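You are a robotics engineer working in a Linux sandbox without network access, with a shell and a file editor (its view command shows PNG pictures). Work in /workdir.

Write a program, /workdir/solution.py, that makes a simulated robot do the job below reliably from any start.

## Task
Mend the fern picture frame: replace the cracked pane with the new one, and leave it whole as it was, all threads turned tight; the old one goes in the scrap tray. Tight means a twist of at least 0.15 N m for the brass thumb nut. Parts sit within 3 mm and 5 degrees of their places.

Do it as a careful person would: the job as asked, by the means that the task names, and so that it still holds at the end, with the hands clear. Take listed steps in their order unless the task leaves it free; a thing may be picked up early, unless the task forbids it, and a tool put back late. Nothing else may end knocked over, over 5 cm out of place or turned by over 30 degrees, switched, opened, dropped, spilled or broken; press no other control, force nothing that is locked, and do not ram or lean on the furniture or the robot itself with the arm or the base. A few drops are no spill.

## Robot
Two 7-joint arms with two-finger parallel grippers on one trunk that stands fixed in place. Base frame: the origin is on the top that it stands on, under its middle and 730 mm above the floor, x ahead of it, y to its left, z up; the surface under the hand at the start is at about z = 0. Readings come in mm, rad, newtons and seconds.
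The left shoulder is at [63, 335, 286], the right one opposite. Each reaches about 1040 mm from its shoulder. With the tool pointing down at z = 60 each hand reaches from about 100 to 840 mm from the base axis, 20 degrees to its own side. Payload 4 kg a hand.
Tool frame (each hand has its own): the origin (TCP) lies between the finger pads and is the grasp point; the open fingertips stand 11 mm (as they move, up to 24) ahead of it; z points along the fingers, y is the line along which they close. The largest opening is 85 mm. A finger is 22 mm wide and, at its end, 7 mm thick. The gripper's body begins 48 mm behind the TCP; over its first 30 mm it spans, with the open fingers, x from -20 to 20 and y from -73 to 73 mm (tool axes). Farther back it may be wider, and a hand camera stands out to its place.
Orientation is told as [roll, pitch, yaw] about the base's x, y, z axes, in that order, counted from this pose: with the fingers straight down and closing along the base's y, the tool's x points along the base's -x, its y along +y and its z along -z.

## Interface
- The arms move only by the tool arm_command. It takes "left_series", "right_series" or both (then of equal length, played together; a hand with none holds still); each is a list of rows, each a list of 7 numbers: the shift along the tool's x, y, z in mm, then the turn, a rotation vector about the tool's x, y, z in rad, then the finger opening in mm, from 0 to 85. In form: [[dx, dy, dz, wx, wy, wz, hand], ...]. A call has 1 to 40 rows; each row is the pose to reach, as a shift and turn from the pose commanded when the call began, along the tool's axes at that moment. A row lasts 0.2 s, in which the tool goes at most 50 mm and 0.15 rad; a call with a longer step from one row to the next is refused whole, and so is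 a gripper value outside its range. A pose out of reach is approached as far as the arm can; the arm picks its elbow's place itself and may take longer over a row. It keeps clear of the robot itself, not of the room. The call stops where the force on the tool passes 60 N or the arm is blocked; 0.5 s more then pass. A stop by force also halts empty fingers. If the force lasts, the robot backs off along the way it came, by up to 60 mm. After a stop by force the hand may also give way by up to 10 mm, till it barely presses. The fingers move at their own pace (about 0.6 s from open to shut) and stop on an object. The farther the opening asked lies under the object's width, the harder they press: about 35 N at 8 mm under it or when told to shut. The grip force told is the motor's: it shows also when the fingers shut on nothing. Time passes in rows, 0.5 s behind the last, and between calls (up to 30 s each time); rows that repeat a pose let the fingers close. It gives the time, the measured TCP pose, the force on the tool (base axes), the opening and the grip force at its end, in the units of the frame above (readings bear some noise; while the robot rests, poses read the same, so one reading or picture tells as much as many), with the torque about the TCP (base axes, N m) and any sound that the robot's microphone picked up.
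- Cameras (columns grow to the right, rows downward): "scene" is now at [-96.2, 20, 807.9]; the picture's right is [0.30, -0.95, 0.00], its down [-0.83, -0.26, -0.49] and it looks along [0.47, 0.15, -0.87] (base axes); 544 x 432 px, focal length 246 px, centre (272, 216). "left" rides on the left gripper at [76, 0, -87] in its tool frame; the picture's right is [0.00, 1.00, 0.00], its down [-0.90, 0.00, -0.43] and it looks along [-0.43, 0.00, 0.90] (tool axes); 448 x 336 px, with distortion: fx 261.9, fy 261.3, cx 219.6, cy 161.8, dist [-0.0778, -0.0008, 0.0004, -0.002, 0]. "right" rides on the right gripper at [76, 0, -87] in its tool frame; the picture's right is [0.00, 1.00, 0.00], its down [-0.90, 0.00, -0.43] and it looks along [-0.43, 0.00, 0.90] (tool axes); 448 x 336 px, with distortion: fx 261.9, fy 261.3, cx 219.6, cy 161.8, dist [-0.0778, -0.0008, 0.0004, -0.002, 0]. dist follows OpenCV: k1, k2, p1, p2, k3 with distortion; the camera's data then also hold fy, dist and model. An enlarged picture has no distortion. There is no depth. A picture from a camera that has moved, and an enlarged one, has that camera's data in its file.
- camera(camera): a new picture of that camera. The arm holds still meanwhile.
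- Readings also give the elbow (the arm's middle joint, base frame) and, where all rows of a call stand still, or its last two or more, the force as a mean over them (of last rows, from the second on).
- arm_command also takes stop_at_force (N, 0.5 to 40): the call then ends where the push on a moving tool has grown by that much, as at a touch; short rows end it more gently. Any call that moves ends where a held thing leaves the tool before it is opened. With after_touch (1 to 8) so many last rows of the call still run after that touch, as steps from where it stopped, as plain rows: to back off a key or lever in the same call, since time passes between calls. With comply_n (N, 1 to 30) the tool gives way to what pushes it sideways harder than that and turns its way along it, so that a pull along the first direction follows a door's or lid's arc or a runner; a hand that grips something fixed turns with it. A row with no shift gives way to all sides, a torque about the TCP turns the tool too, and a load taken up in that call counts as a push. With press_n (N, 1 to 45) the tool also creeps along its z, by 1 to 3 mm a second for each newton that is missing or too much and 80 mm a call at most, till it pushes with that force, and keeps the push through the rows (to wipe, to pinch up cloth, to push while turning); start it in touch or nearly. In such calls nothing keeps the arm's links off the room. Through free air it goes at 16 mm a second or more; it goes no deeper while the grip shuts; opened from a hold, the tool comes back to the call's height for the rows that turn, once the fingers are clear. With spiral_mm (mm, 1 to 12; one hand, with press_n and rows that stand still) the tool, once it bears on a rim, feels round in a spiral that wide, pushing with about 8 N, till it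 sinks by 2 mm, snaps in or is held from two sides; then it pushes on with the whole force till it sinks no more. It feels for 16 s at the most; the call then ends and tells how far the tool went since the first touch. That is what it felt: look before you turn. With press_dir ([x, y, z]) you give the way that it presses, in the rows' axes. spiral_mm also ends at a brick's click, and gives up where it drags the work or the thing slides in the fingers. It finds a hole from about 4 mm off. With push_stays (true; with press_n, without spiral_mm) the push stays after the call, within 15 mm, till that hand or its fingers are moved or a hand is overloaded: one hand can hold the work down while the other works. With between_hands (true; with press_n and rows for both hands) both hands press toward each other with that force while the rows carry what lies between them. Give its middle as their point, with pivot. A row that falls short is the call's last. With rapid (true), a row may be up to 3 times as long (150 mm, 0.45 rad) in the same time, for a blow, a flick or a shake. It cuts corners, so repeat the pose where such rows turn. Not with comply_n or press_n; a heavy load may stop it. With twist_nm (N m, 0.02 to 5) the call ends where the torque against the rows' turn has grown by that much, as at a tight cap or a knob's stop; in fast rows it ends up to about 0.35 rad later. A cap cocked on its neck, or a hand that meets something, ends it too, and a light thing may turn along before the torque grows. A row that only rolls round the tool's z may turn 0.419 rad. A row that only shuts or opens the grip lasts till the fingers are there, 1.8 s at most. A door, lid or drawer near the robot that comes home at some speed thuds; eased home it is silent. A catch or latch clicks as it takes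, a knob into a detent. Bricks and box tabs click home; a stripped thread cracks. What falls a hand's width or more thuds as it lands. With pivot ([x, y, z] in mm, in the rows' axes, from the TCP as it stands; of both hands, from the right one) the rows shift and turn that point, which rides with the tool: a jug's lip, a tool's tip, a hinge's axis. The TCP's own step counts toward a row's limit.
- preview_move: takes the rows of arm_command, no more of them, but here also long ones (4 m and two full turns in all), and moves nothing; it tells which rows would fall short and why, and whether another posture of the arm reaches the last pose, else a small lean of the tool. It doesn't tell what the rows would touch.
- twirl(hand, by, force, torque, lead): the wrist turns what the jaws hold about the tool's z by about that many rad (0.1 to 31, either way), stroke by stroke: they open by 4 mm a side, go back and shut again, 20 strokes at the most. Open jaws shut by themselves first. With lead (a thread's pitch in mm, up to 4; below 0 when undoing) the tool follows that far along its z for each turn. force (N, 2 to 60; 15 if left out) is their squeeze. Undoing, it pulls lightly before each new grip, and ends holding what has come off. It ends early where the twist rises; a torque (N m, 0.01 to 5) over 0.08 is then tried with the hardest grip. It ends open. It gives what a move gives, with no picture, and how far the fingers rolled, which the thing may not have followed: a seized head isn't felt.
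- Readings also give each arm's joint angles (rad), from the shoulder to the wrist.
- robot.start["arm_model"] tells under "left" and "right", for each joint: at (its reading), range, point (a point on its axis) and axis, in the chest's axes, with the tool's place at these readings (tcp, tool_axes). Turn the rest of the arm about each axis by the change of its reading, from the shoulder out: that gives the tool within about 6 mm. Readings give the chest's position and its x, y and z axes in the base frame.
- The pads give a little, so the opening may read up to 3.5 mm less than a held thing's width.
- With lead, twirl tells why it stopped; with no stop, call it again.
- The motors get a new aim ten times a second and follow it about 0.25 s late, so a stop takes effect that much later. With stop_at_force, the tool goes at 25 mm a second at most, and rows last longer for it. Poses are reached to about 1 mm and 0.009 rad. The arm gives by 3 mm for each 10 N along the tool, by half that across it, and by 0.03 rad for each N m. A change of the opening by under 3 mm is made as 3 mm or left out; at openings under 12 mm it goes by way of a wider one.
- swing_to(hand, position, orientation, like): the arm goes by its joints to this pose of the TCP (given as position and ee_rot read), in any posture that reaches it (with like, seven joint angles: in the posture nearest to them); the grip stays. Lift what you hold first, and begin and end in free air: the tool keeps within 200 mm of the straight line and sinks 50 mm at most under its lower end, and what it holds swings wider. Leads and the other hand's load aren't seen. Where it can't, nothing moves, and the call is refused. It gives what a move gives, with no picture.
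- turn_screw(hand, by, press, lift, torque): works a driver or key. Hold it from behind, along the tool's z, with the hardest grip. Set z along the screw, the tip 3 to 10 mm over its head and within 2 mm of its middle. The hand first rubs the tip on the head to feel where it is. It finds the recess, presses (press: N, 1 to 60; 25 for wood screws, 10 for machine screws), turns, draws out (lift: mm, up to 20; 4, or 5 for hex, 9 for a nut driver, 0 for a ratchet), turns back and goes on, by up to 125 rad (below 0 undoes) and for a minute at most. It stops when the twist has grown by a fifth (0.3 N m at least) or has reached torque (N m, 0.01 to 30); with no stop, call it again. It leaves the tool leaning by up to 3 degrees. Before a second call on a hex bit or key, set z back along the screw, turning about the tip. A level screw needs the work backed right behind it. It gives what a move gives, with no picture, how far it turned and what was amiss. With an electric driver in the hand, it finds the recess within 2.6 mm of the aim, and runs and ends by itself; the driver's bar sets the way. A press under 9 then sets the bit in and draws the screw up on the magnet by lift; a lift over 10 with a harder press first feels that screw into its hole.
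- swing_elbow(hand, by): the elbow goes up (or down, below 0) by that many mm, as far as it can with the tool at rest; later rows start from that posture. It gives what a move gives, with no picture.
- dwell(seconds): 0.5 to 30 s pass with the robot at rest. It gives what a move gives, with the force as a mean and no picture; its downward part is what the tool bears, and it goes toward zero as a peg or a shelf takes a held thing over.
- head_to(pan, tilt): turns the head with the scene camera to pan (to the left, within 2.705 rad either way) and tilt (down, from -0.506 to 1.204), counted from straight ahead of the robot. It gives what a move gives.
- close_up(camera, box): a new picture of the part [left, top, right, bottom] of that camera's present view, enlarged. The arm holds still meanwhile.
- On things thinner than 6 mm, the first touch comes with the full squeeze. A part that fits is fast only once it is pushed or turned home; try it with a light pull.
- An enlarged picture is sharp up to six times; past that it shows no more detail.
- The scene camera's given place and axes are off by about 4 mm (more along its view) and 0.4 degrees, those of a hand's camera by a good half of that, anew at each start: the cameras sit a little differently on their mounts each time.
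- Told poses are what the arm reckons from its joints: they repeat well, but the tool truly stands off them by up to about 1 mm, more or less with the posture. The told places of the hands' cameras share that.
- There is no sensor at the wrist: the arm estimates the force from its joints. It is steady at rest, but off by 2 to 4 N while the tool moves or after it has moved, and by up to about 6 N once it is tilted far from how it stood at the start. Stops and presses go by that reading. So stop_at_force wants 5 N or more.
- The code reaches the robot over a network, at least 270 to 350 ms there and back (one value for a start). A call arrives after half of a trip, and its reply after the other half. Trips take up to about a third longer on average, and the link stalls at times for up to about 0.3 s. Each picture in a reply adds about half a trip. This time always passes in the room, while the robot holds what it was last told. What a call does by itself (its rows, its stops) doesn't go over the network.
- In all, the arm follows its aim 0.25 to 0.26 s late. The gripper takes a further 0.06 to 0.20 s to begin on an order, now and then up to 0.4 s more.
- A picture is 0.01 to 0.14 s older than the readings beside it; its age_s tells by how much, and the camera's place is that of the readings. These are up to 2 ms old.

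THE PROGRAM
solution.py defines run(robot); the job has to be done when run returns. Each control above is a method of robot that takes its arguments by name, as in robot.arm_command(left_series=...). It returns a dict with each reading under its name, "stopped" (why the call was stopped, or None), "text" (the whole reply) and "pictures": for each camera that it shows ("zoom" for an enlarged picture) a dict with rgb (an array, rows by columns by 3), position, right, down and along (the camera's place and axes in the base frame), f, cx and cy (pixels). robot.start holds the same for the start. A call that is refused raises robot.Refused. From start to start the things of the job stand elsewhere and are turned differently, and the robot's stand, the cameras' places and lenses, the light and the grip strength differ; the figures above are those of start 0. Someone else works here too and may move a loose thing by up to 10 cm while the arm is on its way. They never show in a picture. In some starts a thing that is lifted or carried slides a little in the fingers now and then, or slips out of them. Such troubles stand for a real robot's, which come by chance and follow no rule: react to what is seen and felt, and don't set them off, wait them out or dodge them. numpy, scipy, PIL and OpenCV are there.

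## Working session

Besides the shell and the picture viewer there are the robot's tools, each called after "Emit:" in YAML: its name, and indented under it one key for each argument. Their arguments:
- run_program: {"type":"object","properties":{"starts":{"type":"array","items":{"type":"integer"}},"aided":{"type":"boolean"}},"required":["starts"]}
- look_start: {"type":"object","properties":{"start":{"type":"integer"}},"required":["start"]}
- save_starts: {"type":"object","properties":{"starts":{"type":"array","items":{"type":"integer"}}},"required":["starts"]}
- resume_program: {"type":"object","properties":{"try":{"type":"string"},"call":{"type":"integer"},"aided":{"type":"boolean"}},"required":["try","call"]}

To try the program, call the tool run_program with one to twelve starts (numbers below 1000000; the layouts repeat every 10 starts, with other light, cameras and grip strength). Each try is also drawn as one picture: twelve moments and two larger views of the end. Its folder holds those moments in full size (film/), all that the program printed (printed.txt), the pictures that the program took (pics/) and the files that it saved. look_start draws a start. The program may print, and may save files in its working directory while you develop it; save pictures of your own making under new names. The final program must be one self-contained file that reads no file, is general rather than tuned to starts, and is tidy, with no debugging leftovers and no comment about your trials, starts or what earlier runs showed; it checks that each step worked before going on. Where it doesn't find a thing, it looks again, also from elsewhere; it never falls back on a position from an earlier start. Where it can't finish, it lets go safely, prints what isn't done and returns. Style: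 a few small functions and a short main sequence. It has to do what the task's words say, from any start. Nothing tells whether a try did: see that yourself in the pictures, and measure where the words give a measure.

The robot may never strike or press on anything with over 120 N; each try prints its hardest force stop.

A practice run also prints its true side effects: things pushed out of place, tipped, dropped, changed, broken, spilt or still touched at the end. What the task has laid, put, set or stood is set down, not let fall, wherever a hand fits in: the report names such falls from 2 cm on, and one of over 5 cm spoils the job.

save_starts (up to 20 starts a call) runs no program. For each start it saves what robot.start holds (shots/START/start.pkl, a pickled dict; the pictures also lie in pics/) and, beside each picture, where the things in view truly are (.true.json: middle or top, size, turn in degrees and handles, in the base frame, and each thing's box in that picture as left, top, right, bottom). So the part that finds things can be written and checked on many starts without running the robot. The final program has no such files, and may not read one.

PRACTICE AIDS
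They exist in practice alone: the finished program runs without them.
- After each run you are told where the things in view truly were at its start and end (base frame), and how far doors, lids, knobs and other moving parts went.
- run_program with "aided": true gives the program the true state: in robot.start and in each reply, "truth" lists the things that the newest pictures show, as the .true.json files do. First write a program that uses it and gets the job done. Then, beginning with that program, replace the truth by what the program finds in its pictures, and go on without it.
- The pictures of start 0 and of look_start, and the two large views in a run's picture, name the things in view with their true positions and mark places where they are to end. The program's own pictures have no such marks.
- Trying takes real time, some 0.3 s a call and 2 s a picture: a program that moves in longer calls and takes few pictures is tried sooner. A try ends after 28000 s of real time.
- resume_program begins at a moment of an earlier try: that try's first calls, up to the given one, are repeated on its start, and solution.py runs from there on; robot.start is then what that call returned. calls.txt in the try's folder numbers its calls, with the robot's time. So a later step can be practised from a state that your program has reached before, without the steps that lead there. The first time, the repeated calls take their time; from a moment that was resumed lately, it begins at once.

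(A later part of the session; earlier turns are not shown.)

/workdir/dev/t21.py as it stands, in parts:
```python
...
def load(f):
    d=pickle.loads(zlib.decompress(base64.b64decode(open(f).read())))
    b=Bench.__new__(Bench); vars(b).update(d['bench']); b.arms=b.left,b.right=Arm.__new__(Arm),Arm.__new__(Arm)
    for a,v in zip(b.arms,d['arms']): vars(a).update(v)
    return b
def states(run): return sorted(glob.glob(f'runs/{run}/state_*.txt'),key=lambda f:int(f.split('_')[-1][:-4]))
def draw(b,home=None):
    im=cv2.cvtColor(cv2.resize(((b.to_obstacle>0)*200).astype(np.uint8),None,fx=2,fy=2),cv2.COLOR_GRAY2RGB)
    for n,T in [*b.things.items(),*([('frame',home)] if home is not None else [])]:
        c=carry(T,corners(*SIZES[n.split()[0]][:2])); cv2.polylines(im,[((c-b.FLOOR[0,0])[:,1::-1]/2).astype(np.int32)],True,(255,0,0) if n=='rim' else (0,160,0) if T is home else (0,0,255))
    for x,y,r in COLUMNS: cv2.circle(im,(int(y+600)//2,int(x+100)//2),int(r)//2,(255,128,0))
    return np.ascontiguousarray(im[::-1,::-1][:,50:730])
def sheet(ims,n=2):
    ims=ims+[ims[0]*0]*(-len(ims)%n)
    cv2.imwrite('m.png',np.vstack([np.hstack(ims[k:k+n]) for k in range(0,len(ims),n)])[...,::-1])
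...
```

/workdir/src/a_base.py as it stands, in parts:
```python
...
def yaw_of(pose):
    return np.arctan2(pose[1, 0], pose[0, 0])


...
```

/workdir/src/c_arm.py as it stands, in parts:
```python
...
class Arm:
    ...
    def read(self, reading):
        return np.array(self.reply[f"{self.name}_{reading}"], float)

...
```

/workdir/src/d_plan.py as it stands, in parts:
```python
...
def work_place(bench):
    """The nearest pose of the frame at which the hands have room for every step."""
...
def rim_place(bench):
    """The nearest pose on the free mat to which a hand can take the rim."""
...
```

Emit:
run_program:
  starts: [40,41,42,43,44,45,46,47,48,49]
  aided: true

```text
start 40: the program ran to its end; ended at 818 s after 287 calls; force stops 0; side effects: so pane is still touched; so panel is still touched; picture: runs/017_start40/film.png
truly, at the start (base frame, mm): fern picture middle [329.0, 172.0, 46.0], turned -111.0 degrees; new pane middle [239.0, 457.0, 66.0], turned -104.0 degrees; oak rim middle [329.0, 172.0, 77.0], turned -111.0 degrees; brass thumb nut middle [301.0, 276.0, 90.0], turned -111.0 degrees; brass thumb nut middle [239.0, 112.0, 90.0], turned -111.0 degrees; brass thumb nut middle [419.0, 232.0, 90.0], turned -111.0 degrees; brass thumb nut middle [357.0, 67.0, 90.0], turned -111.0 degrees; cracked pane middle [329.0, 172.0, 69.0], turned -111.0 degrees; scrap top [319.0, -119.0, 4.0], turned -82.0 degrees; easel leaflet middle [637.0, 431.0, 133.0], turned -90.0 degrees; glazing leaflet middle [603.0, -83.0, 133.0], turned -93.0 degrees; scrap tray middle [319.0, -119.0, 15.0], turned -82.0 degrees; felted block middle [239.0, 457.0, 32.0], turned -104.0 degrees
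truly, at the end (base frame, mm): fern picture middle [327.0, 166.0, 46.0], turned -104.0 degrees; new pane middle [267.0, 189.0, 100.0], turned -98.0 degrees; oak rim middle [405.0, 384.0, 6.0], turned -104.0 degrees; brass thumb nut middle [220.0, 270.0, 8.0], turned 49.0 degrees; brass thumb nut middle [189.0, 130.0, 8.0], turned 52.0 degrees; brass thumb nut middle [210.0, 210.0, 8.0], turned 77.0 degrees; brass thumb nut middle [440.0, 31.0, 8.0], turned 94.0 degrees; cracked pane middle [317.0, -141.0, 6.0], turned 96.0 degrees; scrap top [320.0, -121.0, 4.0], turned -82.0 degrees; scrap tray middle [320.0, -121.0, 15.0], turned -82.0 degrees; felted block middle [239.0, 457.0, 32.0], turned -104.0 degrees; glazing leaflet middle [603.0, -83.0, 133.0], turned -93.0 degrees
retry slide_frame
retry make_room
raised put_on_new_pane Unfinished('the new pane does not go on the studs')
Stopped: the new pane does not go on the studs. Not done: put the new pane on; put the rim on; turn nut 1 on tight; turn nut 2 on tight; turn nut 3 on tight; turn nut 4 on tight; slide the frame back.

start 41: the program ran to its end; ended at 1819 s after 398 calls; force stops 0; side effects: none; picture: runs/017_start41/film.png
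truly, at the start (base frame, mm): fern picture middle [291.0, 217.0, 46.0], turned -117.0 degrees; new pane middle [312.0, 544.0, 66.0], turned -93.0 degrees; oak rim middle [291.0, 217.0, 77.0], turned -117.0 degrees; brass thumb nut middle [275.0, 324.0, 90.0], turned -117.0 degrees; brass thumb nut middle [195.0, 168.0, 90.0], turned -117.0 degrees; brass thumb nut middle [387.0, 267.0, 90.0], turned -117.0 degrees; brass thumb nut middle [307.0, 110.0, 90.0], turned -117.0 degrees; cracked pane middle [291.0, 217.0, 69.0], turned -117.0 degrees; scrap top [334.0, -97.0, 4.0], turned -117.0 degrees; easel leaflet middle [637.0, 431.0, 133.0], turned -90.0 degrees; scrap tray middle [334.0, -97.0, 15.0], turned -117.0 degrees; felted block middle [312.0, 544.0, 32.0], turned -93.0 degrees; glazing leaflet middle [631.0, -40.0, 133.0], turned -89.0 degrees
truly, at the end (base frame, mm): fern picture middle [290.0, 215.0, 46.0], turned -119.0 degrees; new pane middle [289.0, 216.0, 69.0], turned -119.0 degrees; oak rim middle [290.0, 216.0, 77.0], turned -119.0 degrees; brass thumb nut middle [277.0, 322.0, 90.0], turned 54.0 degrees; brass thumb nut middle [192.0, 168.0, 90.0], turned 137.0 degrees; brass thumb nut middle [387.0, 262.0, 90.0], turned 29.0 degrees; brass thumb nut middle [303.0, 108.0, 90.0], turned 58.0 degrees; cracked pane middle [322.0, -118.0, 6.0], turned 63.0 degrees; scrap top [333.0, -100.0, 4.0], turned -117.0 degrees; shipping label middle [183.0, 761.0, 75.0], turned -90.0 degrees; red team shirt middle [316.0, -389.0, 35.0], its own corners (two of the hem, then the upper outer ends) [[236.0, -383.0, 2.0], [315.0, -363.0, 1.0], [334.0, -487.0, 1.0], [256.0, -316.0, 3.0]], the middle of its top edge [409.0, -441.0, 2.0], 18% lying open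; scrap tray middle [333.0, -100.0, 15.0], turned -117.0 degrees

start 42: the program ran to its end; ended at 256 s after 90 calls; force stops 0; side effects: none; picture: runs/017_start42/film.png
truly, at the start (base frame, mm): fern picture middle [253.0, 218.0, 46.0], turned -111.0 degrees; new pane middle [286.0, 538.0, 66.0], turned -95.0 degrees; oak rim middle [253.0, 218.0, 77.0], turned -111.0 degrees; brass thumb nut middle [227.0, 323.0, 90.0], turned -111.0 degrees; brass thumb nut middle [162.0, 159.0, 90.0], turned -111.0 degrees; brass thumb nut middle [344.0, 277.0, 90.0], turned -111.0 degrees; brass thumb nut middle [280.0, 113.0, 90.0], turned -111.0 degrees; cracked pane middle [253.0, 218.0, 69.0], turned -111.0 degrees; scrap top [331.0, -53.0, 4.0], turned -91.0 degrees; glazing leaflet middle [554.0, -122.0, 133.0], turned -90.0 degrees; scrap tray middle [331.0, -53.0, 15.0], turned -91.0 degrees; easel leaflet middle [637.0, 431.0, 133.0], turned -90.0 degrees; felted block middle [286.0, 538.0, 32.0], turned -95.0 degrees
truly, at the end (base frame, mm): fern picture middle [297.0, 233.0, 46.0], turned -93.0 degrees; new pane middle [286.0, 538.0, 66.0], turned -95.0 degrees; oak rim middle [297.0, 233.0, 77.0], turned -93.0 degrees; brass thumb nut middle [217.0, 289.0, 11.0], turned 87.0 degrees; brass thumb nut middle [230.0, 149.0, 90.0], turned -93.0 degrees; brass thumb nut middle [365.0, 318.0, 90.0], turned -93.0 degrees; brass thumb nut middle [356.0, 142.0, 90.0], turned -93.0 degrees; cracked pane middle [297.0, 233.0, 69.0], turned -93.0 degrees; scrap top [331.0, -53.0, 4.0], turned -91.0 degrees; felted block middle [286.0, 538.0, 32.0], turned -95.0 degrees; scrap tray middle [331.0, -53.0, 15.0], turned -91.0 degrees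; shipping label middle [183.0, 761.0, 75.0], turned -90.0 degrees; easel leaflet middle [637.0, 431.0, 133.0], turned -90.0 degrees; label feeder middle [209.0, 761.0, 38.0], turned -90.0 degrees
retry slide_frame
retry make_room
raised take_off_nut Unfinished('the right arm did not get through')
SLIP/heard at call 89
Stopped: the right arm did not get through. Not done: take nut 1 off; take nut 2 off; take nut 3 off; take nut 4 off; take the rim off; lay the cracked pane in the scrap tray; put the new pane on; put the rim on; turn nut 1 on tight; turn nut 2 on tight; turn nut 3 on tight; turn nut 4 on tight; slide the frame back.

start 43: the program ran to its end; ended at 790 s after 265 calls; force stops 0; side effects: so pane is still touched; picture: runs/017_start43/film.png
truly, at the start (base frame, mm): fern picture middle [331.0, 185.0, 46.0], turned -66.0 degrees; new pane middle [221.0, 462.0, 66.0], turned -87.0 degrees; oak rim middle [331.0, 185.0, 77.0], turned -66.0 degrees; brass thumb nut middle [237.0, 239.0, 90.0], turned -66.0 degrees; brass thumb nut middle [310.0, 79.0, 90.0], turned -66.0 degrees; brass thumb nut middle [352.0, 291.0, 90.0], turned -66.0 degrees; brass thumb nut middle [424.0, 131.0, 90.0], turned -66.0 degrees; cracked pane middle [331.0, 185.0, 69.0], turned -66.0 degrees; scrap top [308.0, -119.0, 4.0], turned -78.0 degrees; glazing leaflet middle [599.0, -54.0, 133.0], turned -88.0 degrees; scrap tray middle [308.0, -119.0, 15.0], turned -78.0 degrees; easel leaflet middle [637.0, 431.0, 133.0], turned -90.0 degrees; felted block middle [221.0, 462.0, 32.0], turned -87.0 degrees
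truly, at the end (base frame, mm): 
raised put_on_new_pane Unfinished('the new pane does not go on the studs')
Stopped: the new pane does not go on the studs. Not done: put the new pane on; put the rim on; turn nut 1 on tight; turn nut 2 on tight; turn nut 3 on tight; turn nut 4 on tight; slide the frame back.

start 44: the program ran to its end; ended at 1777 s after 400 calls; force stops 0; side effects: none; picture: runs/017_start44/film.png
truly, at the start (base frame, mm): fern picture middle [200.0, 172.0, 46.0], turned -104.0 degrees; new pane middle [281.0, 525.0, 66.0], turned -61.0 degrees; oak rim middle [200.0, 172.0, 77.0], turned -104.0 degrees; brass thumb nut middle [159.0, 272.0, 90.0], turned -104.0 degrees; brass thumb nut middle [118.0, 101.0, 90.0], turned -104.0 degrees; brass thumb nut middle [282.0, 242.0, 90.0], turned -104.0 degrees; brass thumb nut middle [240.0, 71.0, 90.0], turned -104.0 degrees; cracked pane middle [200.0, 172.0, 69.0], turned -104.0 degrees; scrap top [321.0, -101.0, 4.0], turned -90.0 degrees; scrap tray middle [321.0, -101.0, 15.0], turned -90.0 degrees; easel leaflet middle [637.0, 431.0, 133.0], turned -90.0 degrees; glazing leaflet middle [586.0, -143.0, 133.0], turned -77.0 degrees; felted block middle [281.0, 525.0, 32.0], turned -61.0 degrees; shipping label middle [183.0, 761.0, 75.0], turned -90.0 degrees; label feeder middle [209.0, 761.0, 38.0], turned -90.0 degrees
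truly, at the end (base frame, mm): fern picture middle [200.0, 173.0, 46.0], turned -106.0 degrees; new pane middle [200.0, 173.0, 69.0], turned -106.0 degrees; oak rim middle [200.0, 173.0, 77.0], turned -107.0 degrees; brass thumb nut middle [164.0, 276.0, 90.0], turned -61.0 degrees; brass thumb nut middle [114.0, 107.0, 90.0], turned -41.0 degrees; brass thumb nut middle [285.0, 240.0, 90.0], turned 1.0 degrees; brass thumb nut middle [235.0, 71.0, 90.0], turned 68.0 degrees; cracked pane middle [322.0, -123.0, 6.0], turned 89.0 degrees; scrap top [322.0, -102.0, 4.0], turned -91.0 degrees; red team shirt middle [316.0, -389.0, 35.0], its own corners (two of the hem, then the upper outer ends) [[236.0, -383.0, 2.0], [315.0, -363.0, 1.0], [334.0, -487.0, 1.0], [256.0, -316.0, 3.0]], the middle of its top edge [408.0, -441.0, 2.0], 18% lying open; glazing leaflet middle [586.0, -143.0, 133.0], turned -77.0 degrees; scrap tray middle [322.0, -102.0, 15.0], turned -91.0 degrees
retry slide_frame
retry make_room

start 45: the program ran to its end; ended at 1765 s after 401 calls; force stops 0; side effects: none; picture: runs/017_start45/film.png
truly, at the start (base frame, mm): fern picture middle [192.0, 193.0, 46.0], turned -88.0 degrees; new pane middle [271.0, 465.0, 66.0], turned -75.0 degrees; oak rim middle [192.0, 193.0, 77.0], turned -88.0 degrees; brass thumb nut middle [127.0, 279.0, 90.0], turned -88.0 degrees; brass thumb nut middle [132.0, 103.0, 90.0], turned -88.0 degrees; brass thumb nut middle [253.0, 283.0, 90.0], turned -88.0 degrees; brass thumb nut middle [258.0, 107.0, 90.0], turned -88.0 degrees; cracked pane middle [192.0, 193.0, 69.0], turned -88.0 degrees; scrap top [287.0, -112.0, 4.0], turned -108.0 degrees; red team shirt middle [316.0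, -389.0, 35.0], its own corners (two of the hem, then the upper outer ends) [[236.0, -383.0, 2.0], [315.0, -363.0, 1.0], [334.0, -487.0, 1.0], [256.0, -316.0, 3.0]], the middle of its top edge [409.0, -441.0, 2.0], 18% lying open; felted block middle [271.0, 465.0, 32.0], turned -75.0 degrees; easel leaflet middle [637.0, 431.0, 133.0], turned -90.0 degrees; shipping label middle [183.0, 761.0, 75.0], turned -90.0 degrees; label feeder middle [209.0, 761.0, 38.0], turned -90.0 degrees; glazing leaflet middle [621.0, -24.0, 133.0], turned -86.0 degrees; scrap tray middle [287.0, -112.0, 15.0], turned -108.0 degrees
truly, at the end (base frame, mm):

start 46: the program ran to its end; ended at 119 s after 44 calls; force stops 0; side effects: none; picture: runs/017_start46/film.png
truly, at the start (base frame, mm): fern picture middle [196.0, 20.0, 46.0], turned -99.0 degrees; new pane middle [235.0, 339.0, 66.0], turned -98.0 degrees; oak rim middle [196.0, 20.0, 77.0], turned -99.0 degrees; brass thumb nut middle [147.0, 117.0, 90.0], turned -99.0 degrees; brass thumb nut middle [120.0, -57.0, 90.0], turned -99.0 degrees; brass thumb nut middle [271.0, 98.0, 90.0], turned -99.0 degrees; brass thumb nut middle [245.0, -76.0, 90.0], turned -99.0 degrees; cracked pane middle [196.0, 20.0, 69.0], turned -99.0 degrees; scrap top [285.0, -275.0, 4.0], turned -88.0 degrees; glazing leaflet middle [557.0, -205.0, 133.0], turned -85.0 degrees; scrap tray middle [285.0, -275.0, 15.0], turned -88.0 degrees; red team shirt middle [266.0, -539.0, 35.0], its own corners (two of the hem, then the upper outer ends) [[186.0, -533.0, 2.0], [265.0, -513.0, 1.0], [284.0, -637.0, 1.0], [206.0, -466.0, 3.0]], the middle of its top edge [358.0, -591.0, 2.0], 18% lying open; easel leaflet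 middle [587.0, 281.0, 133.0], turned -90.0 degrees
truly, at the end (base frame, mm): fern picture middle [237.0, -5.0, 46.0], turned -78.0 degrees; new pane middle [235.0, 339.0, 66.0], turned -98.0 degrees; oak rim middle [237.0, -5.0, 77.0], turned -78.0 degrees; brass thumb nut middle [157.0, 68.0, 90.0], turned -78.0 degrees; brass thumb nut middle [193.0, -104.0, 90.0], turned -78.0 degrees; brass thumb nut middle [281.0, 94.0, 90.0], turned -78.0 degrees; brass thumb nut middle [316.0, -78.0, 90.0], turned -78.0 degrees; cracked pane middle [237.0, -5.0, 69.0], turned -78.0 degrees; scrap top [285.0, -275.0, 4.0], turned -88.0 degrees; scrap tray middle [285.0, -275.0, 15.0], turned -88.0 degrees; felted block middle [235.0, 339.0, 32.0], turned -98.0 degrees; glazing leaflet middle [557.0, -205.0, 133.0], turned -85.0 degrees
raised make_room Unfinished('there is no room to lay the rim down')
Stopped: there is no room to lay the rim down. Not done: make room; take nut 1 off; take nut 2 off; take nut 3 off; take nut 4 off; take the rim off; lay the cracked pane in the scrap tray; put the new pane on; put the rim on; turn nut 1 on tight; turn nut 2 on tight; turn nut 3 on tight; turn nut 4 on tight; slide the frame back.

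start 47: the program ran to its end; ended at 1079 s after 326 calls; force stops 0; side effects: none; picture: runs/017_start47/film.png
truly, at the start (base frame, mm): fern picture middle [231.0, 278.0, 46.0], turned -68.0 degrees; new pane middle [281.0, 627.0, 66.0], turned -67.0 degrees; oak rim middle [231.0, 278.0, 77.0], turned -68.0 degrees; brass thumb nut middle [140.0, 336.0, 90.0], turned -68.0 degrees; brass thumb nut middle [205.0, 172.0, 90.0], turned -68.0 degrees; brass thumb nut middle [256.0, 383.0, 90.0], turned -68.0 degrees; brass thumb nut middle [322.0, 219.0, 90.0], turned -68.0 degrees; cracked pane middle [231.0, 278.0, 69.0], turned -68.0 degrees; scrap top [306.0, -23.0, 4.0], turned -70.0 degrees; red team shirt middle [316.0, -289.0, 35.0], its own corners (two of the hem, then the upper outer ends) [[236.0, -283.0, 2.0], [315.0, -263.0, 1.0], [334.0, -387.0, 1.0], [256.0, -216.0, 3.0]], the middle of its top edge [409.0, -341.0, 2.0], 18% lying open; easel leaflet middle [637.0, 531.0, 133.0], turned -90.0 degrees; felted block middle [281.0, 627.0, 32.0], turned -67.0 degrees; glazing leaflet middle [573.0, 55.0, 133.0], turned -90.0 degrees; scrap tray middle [306.0, -23.0, 15.0], turned -70.0 degrees
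truly, at the end (base frame, mm): 
retry slide_frame
retry make_room
raised put_on_nut Unfinished('the left arm did not get through')
Stopped: the left arm did not get through. Not done: turn nut 2 on tight; turn nut 3 on tight; turn nut 4 on tight; slide the frame back.

start 48: the program ran to its end; ended at 1030 s after 323 calls; force stops 0; side effects: none; picture: runs/017_start48/film.png
truly, at the start (base frame, mm): fern picture middle [279.0, 266.0, 46.0], turned -119.0 degrees; new pane middle [302.0, 625.0, 66.0], turned -60.0 degrees; oak rim middle [279.0, 266.0, 77.0], turned -119.0 degrees; brass thumb nut middle [267.0, 373.0, 90.0], turned -119.0 degrees; brass thumb nut middle [182.0, 220.0, 90.0], turned -119.0 degrees; brass thumb nut middle [377.0, 312.0, 90.0], turned -119.0 degrees; brass thumb nut middle [292.0, 158.0, 90.0], turned -119.0 degrees; cracked pane middle [279.0, 266.0, 69.0], turned -119.0 degrees; scrap top [312.0, -39.0, 4.0], turned -83.0 degrees; scrap tray middle [312.0, -39.0, 15.0], turned -83.0 degrees; glazing leaflet middle [603.0, 85.0, 133.0], turned -87.0 degrees; easel leaflet middle [637.0, 531.0, 133.0], turned -90.0 degrees; felted block middle [302.0, 625.0, 32.0], turned -60.0 degrees; red team shirt middle [316.0, -289.0, 35.0], its own corners (two of the hem, then the upper outer ends) [[236.0, -283.0, 2.0], [315.0, -263.0, 1.0], [334.0, -387.0, 1.0], [256.0, -216.0, 3.0]], the middle of its top edge [409.0, -341.0, 2.0], 18% lying open
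truly, at the end (base frame, mm): 
retry slide_frame
retry make_room
raised put_on_nut Unfinished('the left arm did not get through')
Stopped: the left arm did not get through. Not done: turn nut 2 on tight; turn nut 3 on tight; turn nut 4 on tight; slide the frame back.

start 49: the program ran to its end; ended at 1746 s after 399 calls; force stops 0; side effects: none; picture: runs/017_start49/film.png
truly, at the start (base frame, mm): fern picture middle [183.0, -13.0, 46.0], turned -104.0 degrees; new pane middle [280.0, 277.0, 66.0], turned -112.0 degrees; oak rim middle [183.0, -13.0, 77.0], turned -104.0 degrees; brass thumb nut middle [144.0, 88.0, 90.0], turned -104.0 degrees; brass thumb nut middle [100.0, -82.0, 90.0], turned -104.0 degrees; brass thumb nut middle [266.0, 57.0, 90.0], turned -104.0 degrees; brass thumb nut middle [222.0, -114.0, 90.0], turned -104.0 degrees; cracked pane middle [183.0, -13.0, 69.0], turned -104.0 degrees; scrap top [315.0, -300.0, 4.0], turned -71.0 degrees; glazing leaflet middle [608.0, -266.0, 133.0], turned -92.0 degrees; red team shirt middle [316.0, -589.0, 35.0], its own corners (two of the hem, then the upper outer ends) [[236.0, -583.0, 2.0], [315.0, -563.0, 1.0], [334.0, -687.0, 1.0], [256.0, -516.0, 3.0]], the middle of its top edge [408.0, -641.0, 2.0], 18% lying open; scrap tray middle [315.0, -300.0, 15.0], turned -71.0 degrees; easel leaflet middle [637.0, 231.0, 133.0], turned -90.0 degrees
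truly, at the end (base frame, mm): fern picture middle [180.0, -15.0, 46.0], turned -106.0 degrees; new pane middle [181.0, -15.0, 69.0], turned -106.0 degrees; oak rim middle [180.0, -15.0, 77.0], turned -107.0 degrees; brass thumb nut middle [144.0, 87.0, 90.0], turned 44.0 degrees; brass thumb nut middle [94.0, -82.0, 90.0], turned 65.0 degrees; brass thumb nut middle [265.0, 51.0, 90.0], turned 56.0 degrees; brass thumb nut middle [215.0, -118.0, 90.0], turned -71.0 degrees; cracked pane middle [324.0, -313.0, 6.0], turned 109.0 degrees; scrap top [314.0, -295.0, 4.0], turned -70.0 degrees; shipping label middle [183.0, 561.0, 75.0], turned -90.0 degrees; glazing leaflet middle [608.0, -266.0, 133.0], turned -92.0 degrees; scrap tray middle [314.0, -295.0, 15.0], turned -70.0 degrees; label feeder middle [209.0, 561.0, 38.0], turned -90.0 degrees; red tape gun middle [247.0, 705.0, 29.0], turned 2.0 degrees
```

```bash
cd /workdir; J=1 ./lq 017_42 84 89 300 | grep -v " T "; for s in 47 48; do J=1 ./lq 017_$s 300 400 330 | grep -v " T " | grep -B5 -m1 RAISED; done
```

```text
84 swing r 0 by=400 t 242.7 [238.7,324.1,160.7] [-1.4,-0.3,-0.6] [0.13,-0.11,0.09] 22.7 28.4 [ 1.3 1.1 -0.1 0.6 0.1 1.5 2. ] ['right hand out of reach, approached as far as the arm can: row 1']
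85 r 33 t 244.9 [216.9,293.7,160.6] [-1.9,-2.1,0.1] [0.25,-0.35,0.01] 22.7 28.3 [ 1.3 0.9 -0. 0.9 0. 1.4 1.5] ['right hand out of reach, approached as far as the arm can: row 7 (row 7: the arm would meet the other arm; short by 10.0 mm and 0.14 rad)']
=== RAISED take_off_nut Unfinished('the right arm did not get through')
<run_path>.Unfinished: the right arm did not get through
86 l 1 t 246.0 [60.3,670.1,399.9] [-1.5,-0.6,-0.1] [0.0,-0.23,-0.1] 85.1 0.1 [-1.5 0.1 0.1 1.5 -0. 1.6 0. ] 
87 l 9 sf=15 t 248.6 [60.0,670.1,445.0] [-1.5,-0.9,-0.7] [0.04,-0.26,-0.25] 85.1 0.1 [-1.5 0.1 0.1 1.3 -0. 1.7 0. ] 
88 r 28 sf=8 t 252.1 [216.9,293.4,110.2] [-2.0,-1.5,1.9] [0.11,-0.22,0.08] 22.7 28.2 [ 1.3 1. -0. 0.9 0. 1.2 1.5] stopped in row 13 (right hand): the force on the tool changed by as much as was asked
89 r 1 t 253.3 [217.0,293.4,110.1] [-1.9,-1.0,1.4] [0.11,-0.23,0.08] 36.7 0.0 [ 1.3 1. -0. 0.9 0. 1.2 1.5] ['heard: thud']
319 twirl l 0 by=4 force=25 torque=0.25 lead=1.0 t 1064.9 [305.0,395.7,108.9] [0.3,0.1,-0.8] [0.0,-0.08,-0.06] 34.1 0.0 [-1.2 0.9 -1.6 2.4 1.1 1.2 2.5] the twist at the wrist rose to the torque asked for ['fingers rolled: 0.035', 'strokes: 2', 'stopped: the twist at the wrist rose to the torque asked for']
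=== step put_on_nut 1
320 l 3 t 1066.4 [304.7,395.9,160.7] [-0.3,-0.9,-2.1] [0.09,-0.19,-0.17] 34.1 0.0 [-1.3 0.9 -1.8 2.3 0.9 1.3 2.6] 
321 swing l 0 by=400 t 1068.5 [304.7,395.7,160.4] [-0.6,-0.2,-0.3] [0.01,-0.26,0.07] 34.1 0.1 [-1.3 0.5 -1.4 2.3 0.6 0.9 3. ] ['left hand out of reach, approached as far as the arm can: row 1']
322 l 15 t 1071.1 [374.1,402.5,159.9] [0.6,2.1,-2.7] [-0.39,-0.08,-0.04] 85.2 0.0 [-0.9 1.5 -2.2 2.1 1.2 2.1 3.1] ['left hand out of reach, approached as far as the arm can: row 7 (row 7: joint 6, 7 at its end (1 is at the shoulder); short by 4.0 mm and 0.035 rad)']
=== RAISED put_on_nut Unfinished('the left arm did not get through')
316 twirl l 0 by=4 force=25 torque=0.25 lead=1.0 t 1016.7 [288.3,384.7,111.1] [0.1,0.3,-0.7] [-0.06,0.08,-0.02] 34.3 0.0 [-1.2 0.8 -1.6 2.4 1. 1. 2.4] the twist at the wrist rose to the torque asked for ['fingers rolled: 0.0', 'strokes: 2', 'stopped: the twist at the wrist rose to the torque asked for']
=== step put_on_nut 1
317 l 3 t 1018.1 [288.0,384.4,160.3] [-0.3,-0.5,0.1] [-0.01,0.14,-0.06] 34.3 0.0 [-1.3 0.8 -1.8 2.3 0.8 1.2 2.5] 
318 swing l 0 by=400 t 1020.2 [288.2,384.5,159.9] [0.1,0.1,-0.1] [-0.09,-0.01,-0.06] 34.3 0.0 [-1.4 0.4 -1.5 2.3 0.6 0.8 3. ] ['left hand out of reach, approached as far as the arm can: row 1']
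319 l 15 t 1023.0 [369.6,403.8,159.8] [-1.6,0.6,-1.3] [-0.13,-0.22,-0.06] 84.6 0.1 [-0.9 1.5 -2.2 2.1 1.2 2.1 3.1] ['left hand out of reach, approached as far as the arm can: row 8 (row 8: joint 6, 7 at its end (1 is at the shoulder); short by 7.0 mm and 0.07 rad)']
=== RAISED put_on_nut Unfinished('the left arm did not get through')
```

```bash
cd /workdir && for s in 40 43; do echo "## $s"; J=1 ./lq 017_$s 200 400 250 | grep -v " T nut" | grep -B16 -m1 RAISED; done
```

```text
## 40
 T new pane [292. 187. 119.] -99.0 13
 > search 0.78 [291.68 184.98 120.04 -3.93 12.3 80.57]
274 r 16 t 797.9 [264.4,90.6,134.9] [0.4,4.1,0.6] [-0.7,-0.45,0.39] 3.9 36.7 [-0.4 1.7 -1.3 2.1 0.7 0.2 2.7] stopped in row 5 (right hand): the arm was blocked (upper arm on something outside)
 T new pane [286. 188. 115.] -99.0 12
 > search 0.82 [287.85 187.19 116.62 -3.91 11.73 81.32]
276 r 16 t 800.6 [261.1,91.4,130.8] [0.7,2.5,2.6] [-0.79,-0.37,0.33] 3.9 36.8 [-0.4 1.8 -1.3 2.1 0.8 0.2 2.7] stopped in row 5 (right hand): the arm was blocked (upper arm on something outside)
 T new pane [282. 189. 113.] -98.0 11
 > search 0.78 [284.12 187.48 113.04 -4.13 10.6 81.66]
278 r 15 t 803.5 [259.3,91.6,127.1] [0.7,3.5,0.5] [-0.53,-0.18,0.28] 3.9 36.5 [-0.4 1.8 -1.3 2.1 0.8 0.2 2.7] stopped in row 5 (right hand): the arm was blocked (upper arm on something outside)
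 T new pane [280. 190. 110.] -98.0 11
 > search 0.84 [281.92 188.17 110.04 -4.24 10.2 82.04]
280 r 16 t 806.2 [256.7,91.5,124.5] [1.1,2.0,0.4] [-0.39,-0.19,0.3] 3.9 36.8 [-0.4 1.8 -1.3 2.1 0.8 0.2 2.7] stopped in row 5 (right hand): the arm was blocked (upper arm on something outside)
 T new pane [277. 190. 108.] -98.0 11
 > search 0.78 [278.55 188.93 107.47 -3.97 10.3 82.51]
282 r 16 t 809.2 [253.9,91.8,121.7] [1.1,2.6,0.4] [-0.49,-0.17,0.32] 3.9 37.1 [-0.4 1.8 -1.3 2.1 0.8 0.2 2.7] stopped in row 6 (right hand): the arm was blocked (upper arm on something outside)
 T new pane [274. 190. 106.] -97.0 10
=== RAISED put_on_new_pane Unfinished('the new pane does not go on the studs')
## 43
245 r 27 t 759.8 [302.1,80.8,184.4] [0.1,-1.8,-1.3] [0.24,0.16,0.28] 4.0 37.1 [-0.4 1.5 -1.4 2. 0.4 0.4 2.7] stopped in row 6 (right hand): the arm was blocked (upper arm on something outside)
 > search 0.7 [291.01 177.4 146.43 -0.94 19.94 93.45]
247 r 24 t 762.5 [296.7,83.0,175.6] [-1.1,-1.2,-2.6] [0.28,-0.01,0.16] 4.0 36.5 [-0.4 1.5 -1.4 2. 0.5 0.4 2.7] stopped in row 6 (right hand): the arm was blocked (upper arm on something outside)
 > search 0.69 [284.58 180.64 139.73 -1.76 17.84 94.04]
249 r 21 t 765.3 [293.0,84.0,167.9] [0.0,-0.2,-1.6] [0.06,0.09,0.39] 4.0 36.8 [-0.4 1.6 -1.4 2. 0.6 0.4 2.7] stopped in row 5 (right hand): the arm was blocked
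 > search 0.62 [280.96 181.92 134.28 -0.38 16.66 94.33]
251 r 19 t 768.2 [288.9,84.6,158.2] [-1.2,-0.6,-0.9] [-0.05,-0.06,0.2] 4.0 36.5 [-0.4 1.6 -1.4 2. 0.6 0.4 2.7] stopped in row 6 (right hand): the arm was blocked (upper arm on something outside)
 > search 0.63 [275.62 182.47 127.81 -2.65 14.88 94.59]
253 r 17 t 770.8 [285.7,84.9,153.3] [-0.6,-1.2,-1.3] [0.06,0.12,0.21] 4.0 37.3 [-0.4 1.7 -1.4 2. 0.6 0.4 2.7] stopped in row 5 (right hand): the arm was blocked (upper arm on something outside)
 > search 0.59 [272.34 183.61 122.6 0.18 14.28 95.19]
255 r 15 t 773.4 [283.0,85.2,147.2] [-0.3,0.2,-1.8] [0.0,0.01,0.31] 4.0 37.2 [-0.4 1.7 -1.4 2. 0.7 0.4 2.7] stopped in row 5 (right hand): the arm was blocked (upper arm on something outside)
 > search 0.59 [267.86 184.42 117.58 -3.05 12.45 95.06]
257 r 14 t 776.1 [282.2,84.6,143.2] [-1.4,-1.1,-0.3] [-0.11,-0.06,0.17] 4.0 37.1 [-0.4 1.7 -1.4 2. 0.7 0.4 2.7] stopped in row 5 (right hand): the arm was blocked (upper arm on something outside)
 > search 0.62 [266.12 184.2 115.05 -2.6 11.89 95.77]
259 r 14 t 778.9 [281.1,84.7,138.5] [0.2,-0.8,-1.7] [0.04,0.07,0.47] 4.0 37.2 [-0.4 1.8 -1.4 2. 0.7 0.4 2.7] stopped in row 5 (right hand): the arm was blocked (upper arm on something outside)
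 > search 0.51 [265.5 183.59 115.32 -3.62 12.06 96.43]
=== RAISED put_on_new_pane Unfinished('the new pane does not go on the studs')
```

```bash
cd /workdir && for r in 017_start40 017_start43 013_start23 017_start41 017_start45 017_start49 015_start36 017_start47; do echo "## $r"; sed -n '/step put_on_new/,$p' runs/$r/log.txt | grep -E "^[0-9]+ (arm_c|swing) r|choose_pane" | sed -n '/choose/,$p' | head -n 9 | sed -E 's/ t [0-9.]+ (\[[^]]*\]) \[[^]]*\] \[[^]]*\] [0-9.]+ [0-9.]+/ \1/; s/ +/ /g' | cut -c1-130 | sed '2d;6,7d'; done
```

```text
## 017_start40
 > choose_pane_grip [-100.78 3. 2. 90. 0. 120. ] False
249 swing r 0 [221.1,351.9,299.5] [ 0.9 0.6 -0.3 1.5 -1.2 0.6 3. ] 
250 arm_c r 5 [221.7,352.3,134.1] [ 0.5 1.2 -1. 1.6 -0.6 0.1 3. ] 
252 arm_c r 18 stop_at_force=15 [210.8,388.8,76.3] [ 0.6 1.3 -1. 1.5 -0.5 0. 3. ] 
255 arm_c r 32 [297.9,84.6,196.0] [-0.4 1.4 -1.4 2.1 0.3 0.2 2.6] stopped in row 28 (right hand): the arm was blocked; the command
260 arm_c r 27 [293.7,85.9,184.1] [-0.4 1.4 -1.4 2.1 0.3 0.2 2.7] stopped in row 6 (right hand): the arm was blocked (upper arm on
## 017_start43
 > choose_pane_grip [-102.55 -8.21 2. 90. 0. 110. ] False
234 swing r 0 [243.1,351.6,300.1] [ 0.9 0.7 -0.1 1.4 -1.1 0.8 3. ] 
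235 arm_c r 5 [242.0,351.1,136.6] [ 0.6 1.1 -0.8 1.5 -0.6 0.3 3.1] 
237 arm_c r 18 stop_at_force=15 [228.6,386.6,76.4] [ 0.6 1.3 -1. 1.4 -0. 0.2 2.6] 
240 arm_c r 32 [310.2,79.3,194.8] [-0.4 1.4 -1.4 2. 0.3 0.4 2.7] stopped in row 28 (right hand): the arm was blocked; the commande
245 arm_c r 27 [302.1,80.8,184.4] [-0.4 1.5 -1.4 2. 0.4 0.4 2.7] stopped in row 6 (right hand): the arm was blocked (upper arm on 
## 013_start23
 > choose_pane_grip [-103.64 -10.83 2. -90. 0. -100. ] True
223 swing r 0 [236.2,350.1,299.9] [ 1.3 0.5 0. 1.7 1.7 -0.1 -3.1] 
224 arm_c r 5 [236.3,350.4,130.1] [ 1.6 0.8 0.5 1.9 0.6 -0.6 -2.2] 
226 arm_c r 17 stop_at_force=15 [238.6,387.6,76.5] [ 1.6 1. 0.5 1.7 0.6 -0.6 -2.2] 
229 arm_c r 32 [352.6,82.4,131.1] [ 0.6 1.1 0.4 2. 1.4 -1.8 -1.6] 
234 arm_c r 2 [356.2,80.7,121.8] [ 0.5 1.2 0.3 2. 1.4 -1.8 -1.6] 
## 017_start41
 > choose_pane_grip [-104. 0. 2. 90. 0. 90.] False
239 swing r 0 [307.5,431.3,299.3] [ 1.1 0.7 -0. 1.3 -0.9 0.4 2.6] 
240 arm_c r 5 [307.5,431.9,138.6] [ 0.8 1. -0.6 1.4 -0.6 -0.1 2.8] 
242 arm_c r 18 stop_at_force=15 [309.1,468.6,76.5] [ 0.9 1.2 -0.6 1.2 -0.4 -0.1 2.6] 
245 arm_c r 34 [308.8,108.1,130.0] [-0.3 1.6 -1.1 2.3 0.8 -0.5 2.7] 
250 arm_c r 4 [313.2,106.7,120.0] [-0.3 1.7 -1.1 2.2 0.9 -0.4 2.6] 
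## 017_start45
 > choose_pane_grip [-104. 0. 2. 90. 0. 90.] False
240 swing r 0 [300.7,356.5,300.3] [ 1.1 0.7 0.3 1.4 -1.3 0.9 -3.1] 
241 arm_c r 5 [300.5,356.2,138.3] [ 1.1 0.9 0.1 1.5 -1.6 0.8 -2.6] 
243 arm_c r 18 stop_at_force=15 [290.3,391.7,76.5] [ 1.1 1. 0.1 1.4 -1.7 0.7 -2.5] 
246 arm_c r 30 [305.8,87.4,131.0] [ 0.5 1.1 0.1 2.3 -2. 1.7 -1.3] 
251 arm_c r 4 [306.6,83.8,121.5] [ 0.5 1.2 0.1 2.3 -2. 1.7 -1.3] 
## 017_start49
 > choose_pane_grip [-100.78 3. 2. 90. 0. 120. ] False
234 swing r 0 [248.5,174.3,299.9] [ 0.8 0.3 -0. 2. -1.5 0.8 -2.9] 
235 arm_c r 5 [247.7,174.2,135.1] [ 0.8 0.7 0. 2.2 -2. 0.9 -2.2] 
237 arm_c r 18 stop_at_force=15 [242.8,211.6,76.3] [ 0.8 0.9 -0. 2.1 -2.1 1. -2.1] 
240 arm_c r 32 [218.4,-117.1,130.4] [-0. 1.1 0.2 2.2 -1. 1.5 -1.4] 
245 arm_c r 4 [213.6,-118.3,121.4] [-0. 1.2 0.2 2.2 -0.9 1.5 -1.3] 
## 015_start36
 > choose_pane_grip [-103.64 -4.17 2. 90. 0. 100. ] False
223 swing r 0 [227.4,226.7,299.8] [ 1. 0.3 -0.1 2. -1.6 0.5 -2.8] 
224 arm_c r 5 [226.7,226.9,138.4] [ 1.2 0.7 0.2 2.2 -2.3 0.8 -2.1] 
226 arm_c r 18 stop_at_force=15 [225.3,263.5,76.7] [ 1.2 0.9 0.2 2.1 -2.4 0.9 -2. ] 
229 arm_c r 32 [250.5,-78.0,131.6] [ 0.2 1.1 0.3 2.3 -1.2 1.6 -1.3] 
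234 arm_c r 4 [249.9,-78.9,120.9] [ 0.1 1.2 0.3 2.2 -1.2 1.6 -1.2] 
## 017_start47
 > choose_pane_grip [-103.64 4.17 2. 90. 0. 80. ] True
246 swing r 0 [317.6,520.8,299.8] [ 1.1 1. 0.1 0.6 2.3 -0.8 -0.4] 
247 arm_c r 5 [317.4,520.8,136.1] [ 1.1 1.2 -0.1 0.8 2.2 -0.6 -0.1] 
249 arm_c r 18 stop_at_force=15 [309.1,556.5,76.4] [ 1.1 1.4 -0.1 0.6 2.2 -0.6 -0.2] 
252 arm_c r 34 [299.1,195.5,130.2] [ 1.4 1.2 0.2 2.4 -0.2 -1.8 1.3] 
257 arm_c r 4 [299.5,191.8,120.9] [ 1.4 1.2 0.2 2.4 -0.2 -1.8 1.3] 
```

View /workdir/runs/017_start43/film.png

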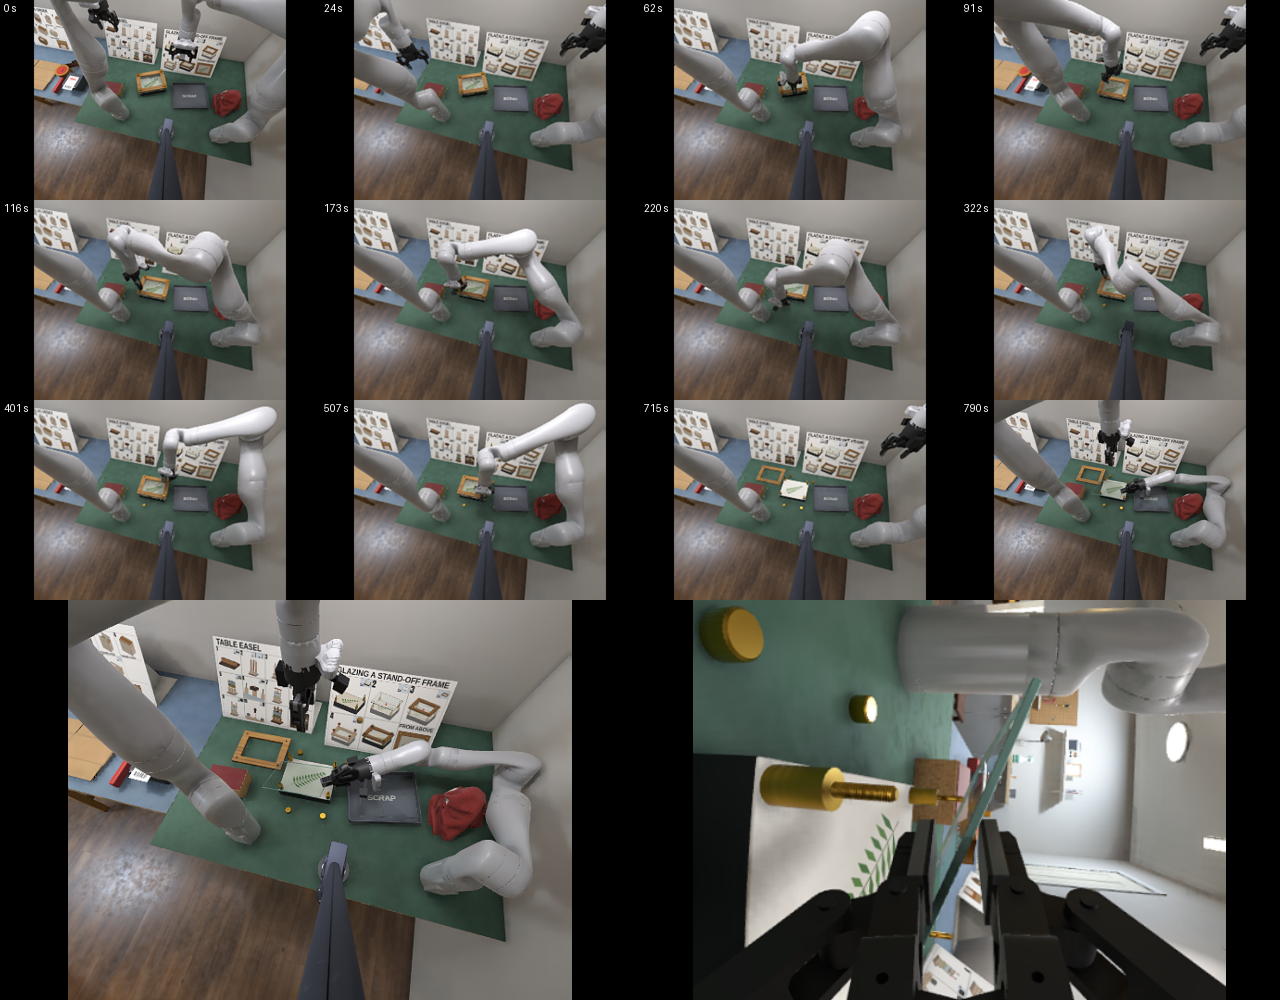

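```bash
cd /workdir && cat > dev/t28.py <<'E'
__name__='x'
exec(open('dev/t21.py').read())
ims=[]
for r in ('017_start46','015_start36'):
    b=load(states(r)[0]); home=b.things['frame']; W=work_place(b); print(W[:2,3],np.degrees(yaw_of(W))); b.things['frame']=W
    try: b.things['rim']=rim_place(b)
    except Unfinished: print('none')
    ims.append(draw(b,home))
sheet(ims)
E
python dev/t28.py; for s in 40 42 44 47 48; do echo "# $s"; grep -m1 work_place runs/017_start$s/log.txt; ./lq 017_$s 20 60 110 | sed '/step take_off/q' | grep "fit\|FAILED slide\|^[0-9]* [rl] \([2-9][0-9]\|1[3-9]\|[0-9]* sf\)" | head -n 6; done
```

```text
[238.5  -5.7] 101.48246151290579
none
[225.9  21.3] 101.26551336064973
# 40
   > work_place [329.4  169.12   0.     0.     0.    79.32]
 > fit 1.0 [325.92 171.21 70.26 0. 0. 69.25]
21 r 14 t 54.9 [292.1,183.3,190.8] [-0.3,0.0,-1.0] [-0.01,-0.01,0.08] 85.1 0.2 
 > fit 1.0 [328.34 171.65 70.85 0. 0. 69.27]
25 r 6 sf=12 t 60.5 [266.5,194.8,96.6] [0.2,-1.0,-0.7] [0.06,0.01,0.07] 43.7 0.0 
27 r 13 t 65.3 [265.5,178.6,97.2] [0.1,-4.3,2.0] [-0.26,0.32,-0.92] 28.8 40.2 
 > fit 0.99 [328.49 176.77 70.92 0. 0. 83.46]
# 42
   > work_place [296.9  233.41   0.     0.     0.    88.53]
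 > fit 0.99 [253.48 219.1 72.69 0. 0. 68.53]
 > fit 1.0 [252.7 217.9 70.83 0. 0. 68.56]
25 r 6 sf=12 t 59.4 [313.8,193.8,96.9] [-1.9,-0.4,-0.1] [0.08,-0.16,0.04] 43.7 0.1 
27 r 21 t 65.9 [359.5,232.9,96.9] [-3.3,0.3,-0.1] [0.02,0.05,-0.73] 28.3 35.2 
 > fit 1.0 [294.84 229.65 70.87 0. 0. 92.31]
=== FAILED slide_frame
# 44
   > work_place [302.78 187.95   0.     0.     0.    96.03]
 > fit 1.0 [200.04 172.63 71.23 0. 0. 76.03]
21 r 14 t 54.8 [236.4,163.2,191.0] [-0.1,0.3,0.4] [-0.03,0.07,0.03] 85.3 0.0 
 > fit 1.0 [198.91 171.67 70.99 0. 0. 76.08]
25 r 6 sf=12 t 60.5 [262.6,156.1,97.1] [0.7,-0.9,2.2] [0.23,0.26,0.11] 44.5 0.0 
27 r 23 t 67.3 [364.3,196.3,97.0] [-2.9,0.8,0.5] [0.05,0.33,-0.8] 28.9 27.7 
 > fit 1.0 [305.26 181.9 70.76 0. 0. 100.35]
# 47
   > work_place [334.56 292.2    0.     0.     0.    71.96]
21 r 24 t 53.1 [230.0,277.2,191.1] [0.8,0.6,-0.9] [-0.13,-0.04,-0.02] 85.2 0.2 
 > fit 0.92 [230.85 278.27 72.46 0. 0. 112. ]
24 r 30 t 63.3 [250.1,226.4,190.5] [-0.2,0.6,-2.3] [-0.06,-0.16,-0.01] 85.2 0.1 
 > fit 1.0 [230.81 277.21 70. 0. 0. 111.94]
28 r 6 sf=12 t 68.7 [264.9,192.7,96.9] [2.6,-1.1,-0.5] [0.11,0.42,-0.08] 43.9 0.1 
30 r 37 t 78.5 [304.1,206.4,96.5] [-3.4,2.8,0.8] [0.02,0.09,0.91] 29.6 33.6 
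# 48
   > work_place [337.71 284.29   0.     0.     0.    80.86]
 > fit 1.0 [282.72 267.97 72.65 0. 0. 60.91]
 > fit 1.0 [279.6 265.91 70.69 0. 0. 60.81]
26 r 6 sf=12 t 60.2 [222.2,297.7,96.1] [-0.4,-1.8,2.5] [-0.04,-0.12,-0.15] 43.7 0.1 
28 r 21 t 66.5 [270.3,293.0,96.3] [-5.8,-4.3,3.5] [0.07,-0.32,-1.02] 29.2 31.8 
 > fit 1.0 [341.75 284.86 70.77 0. 0. 84.8 ]
=== FAILED slide_frame
```

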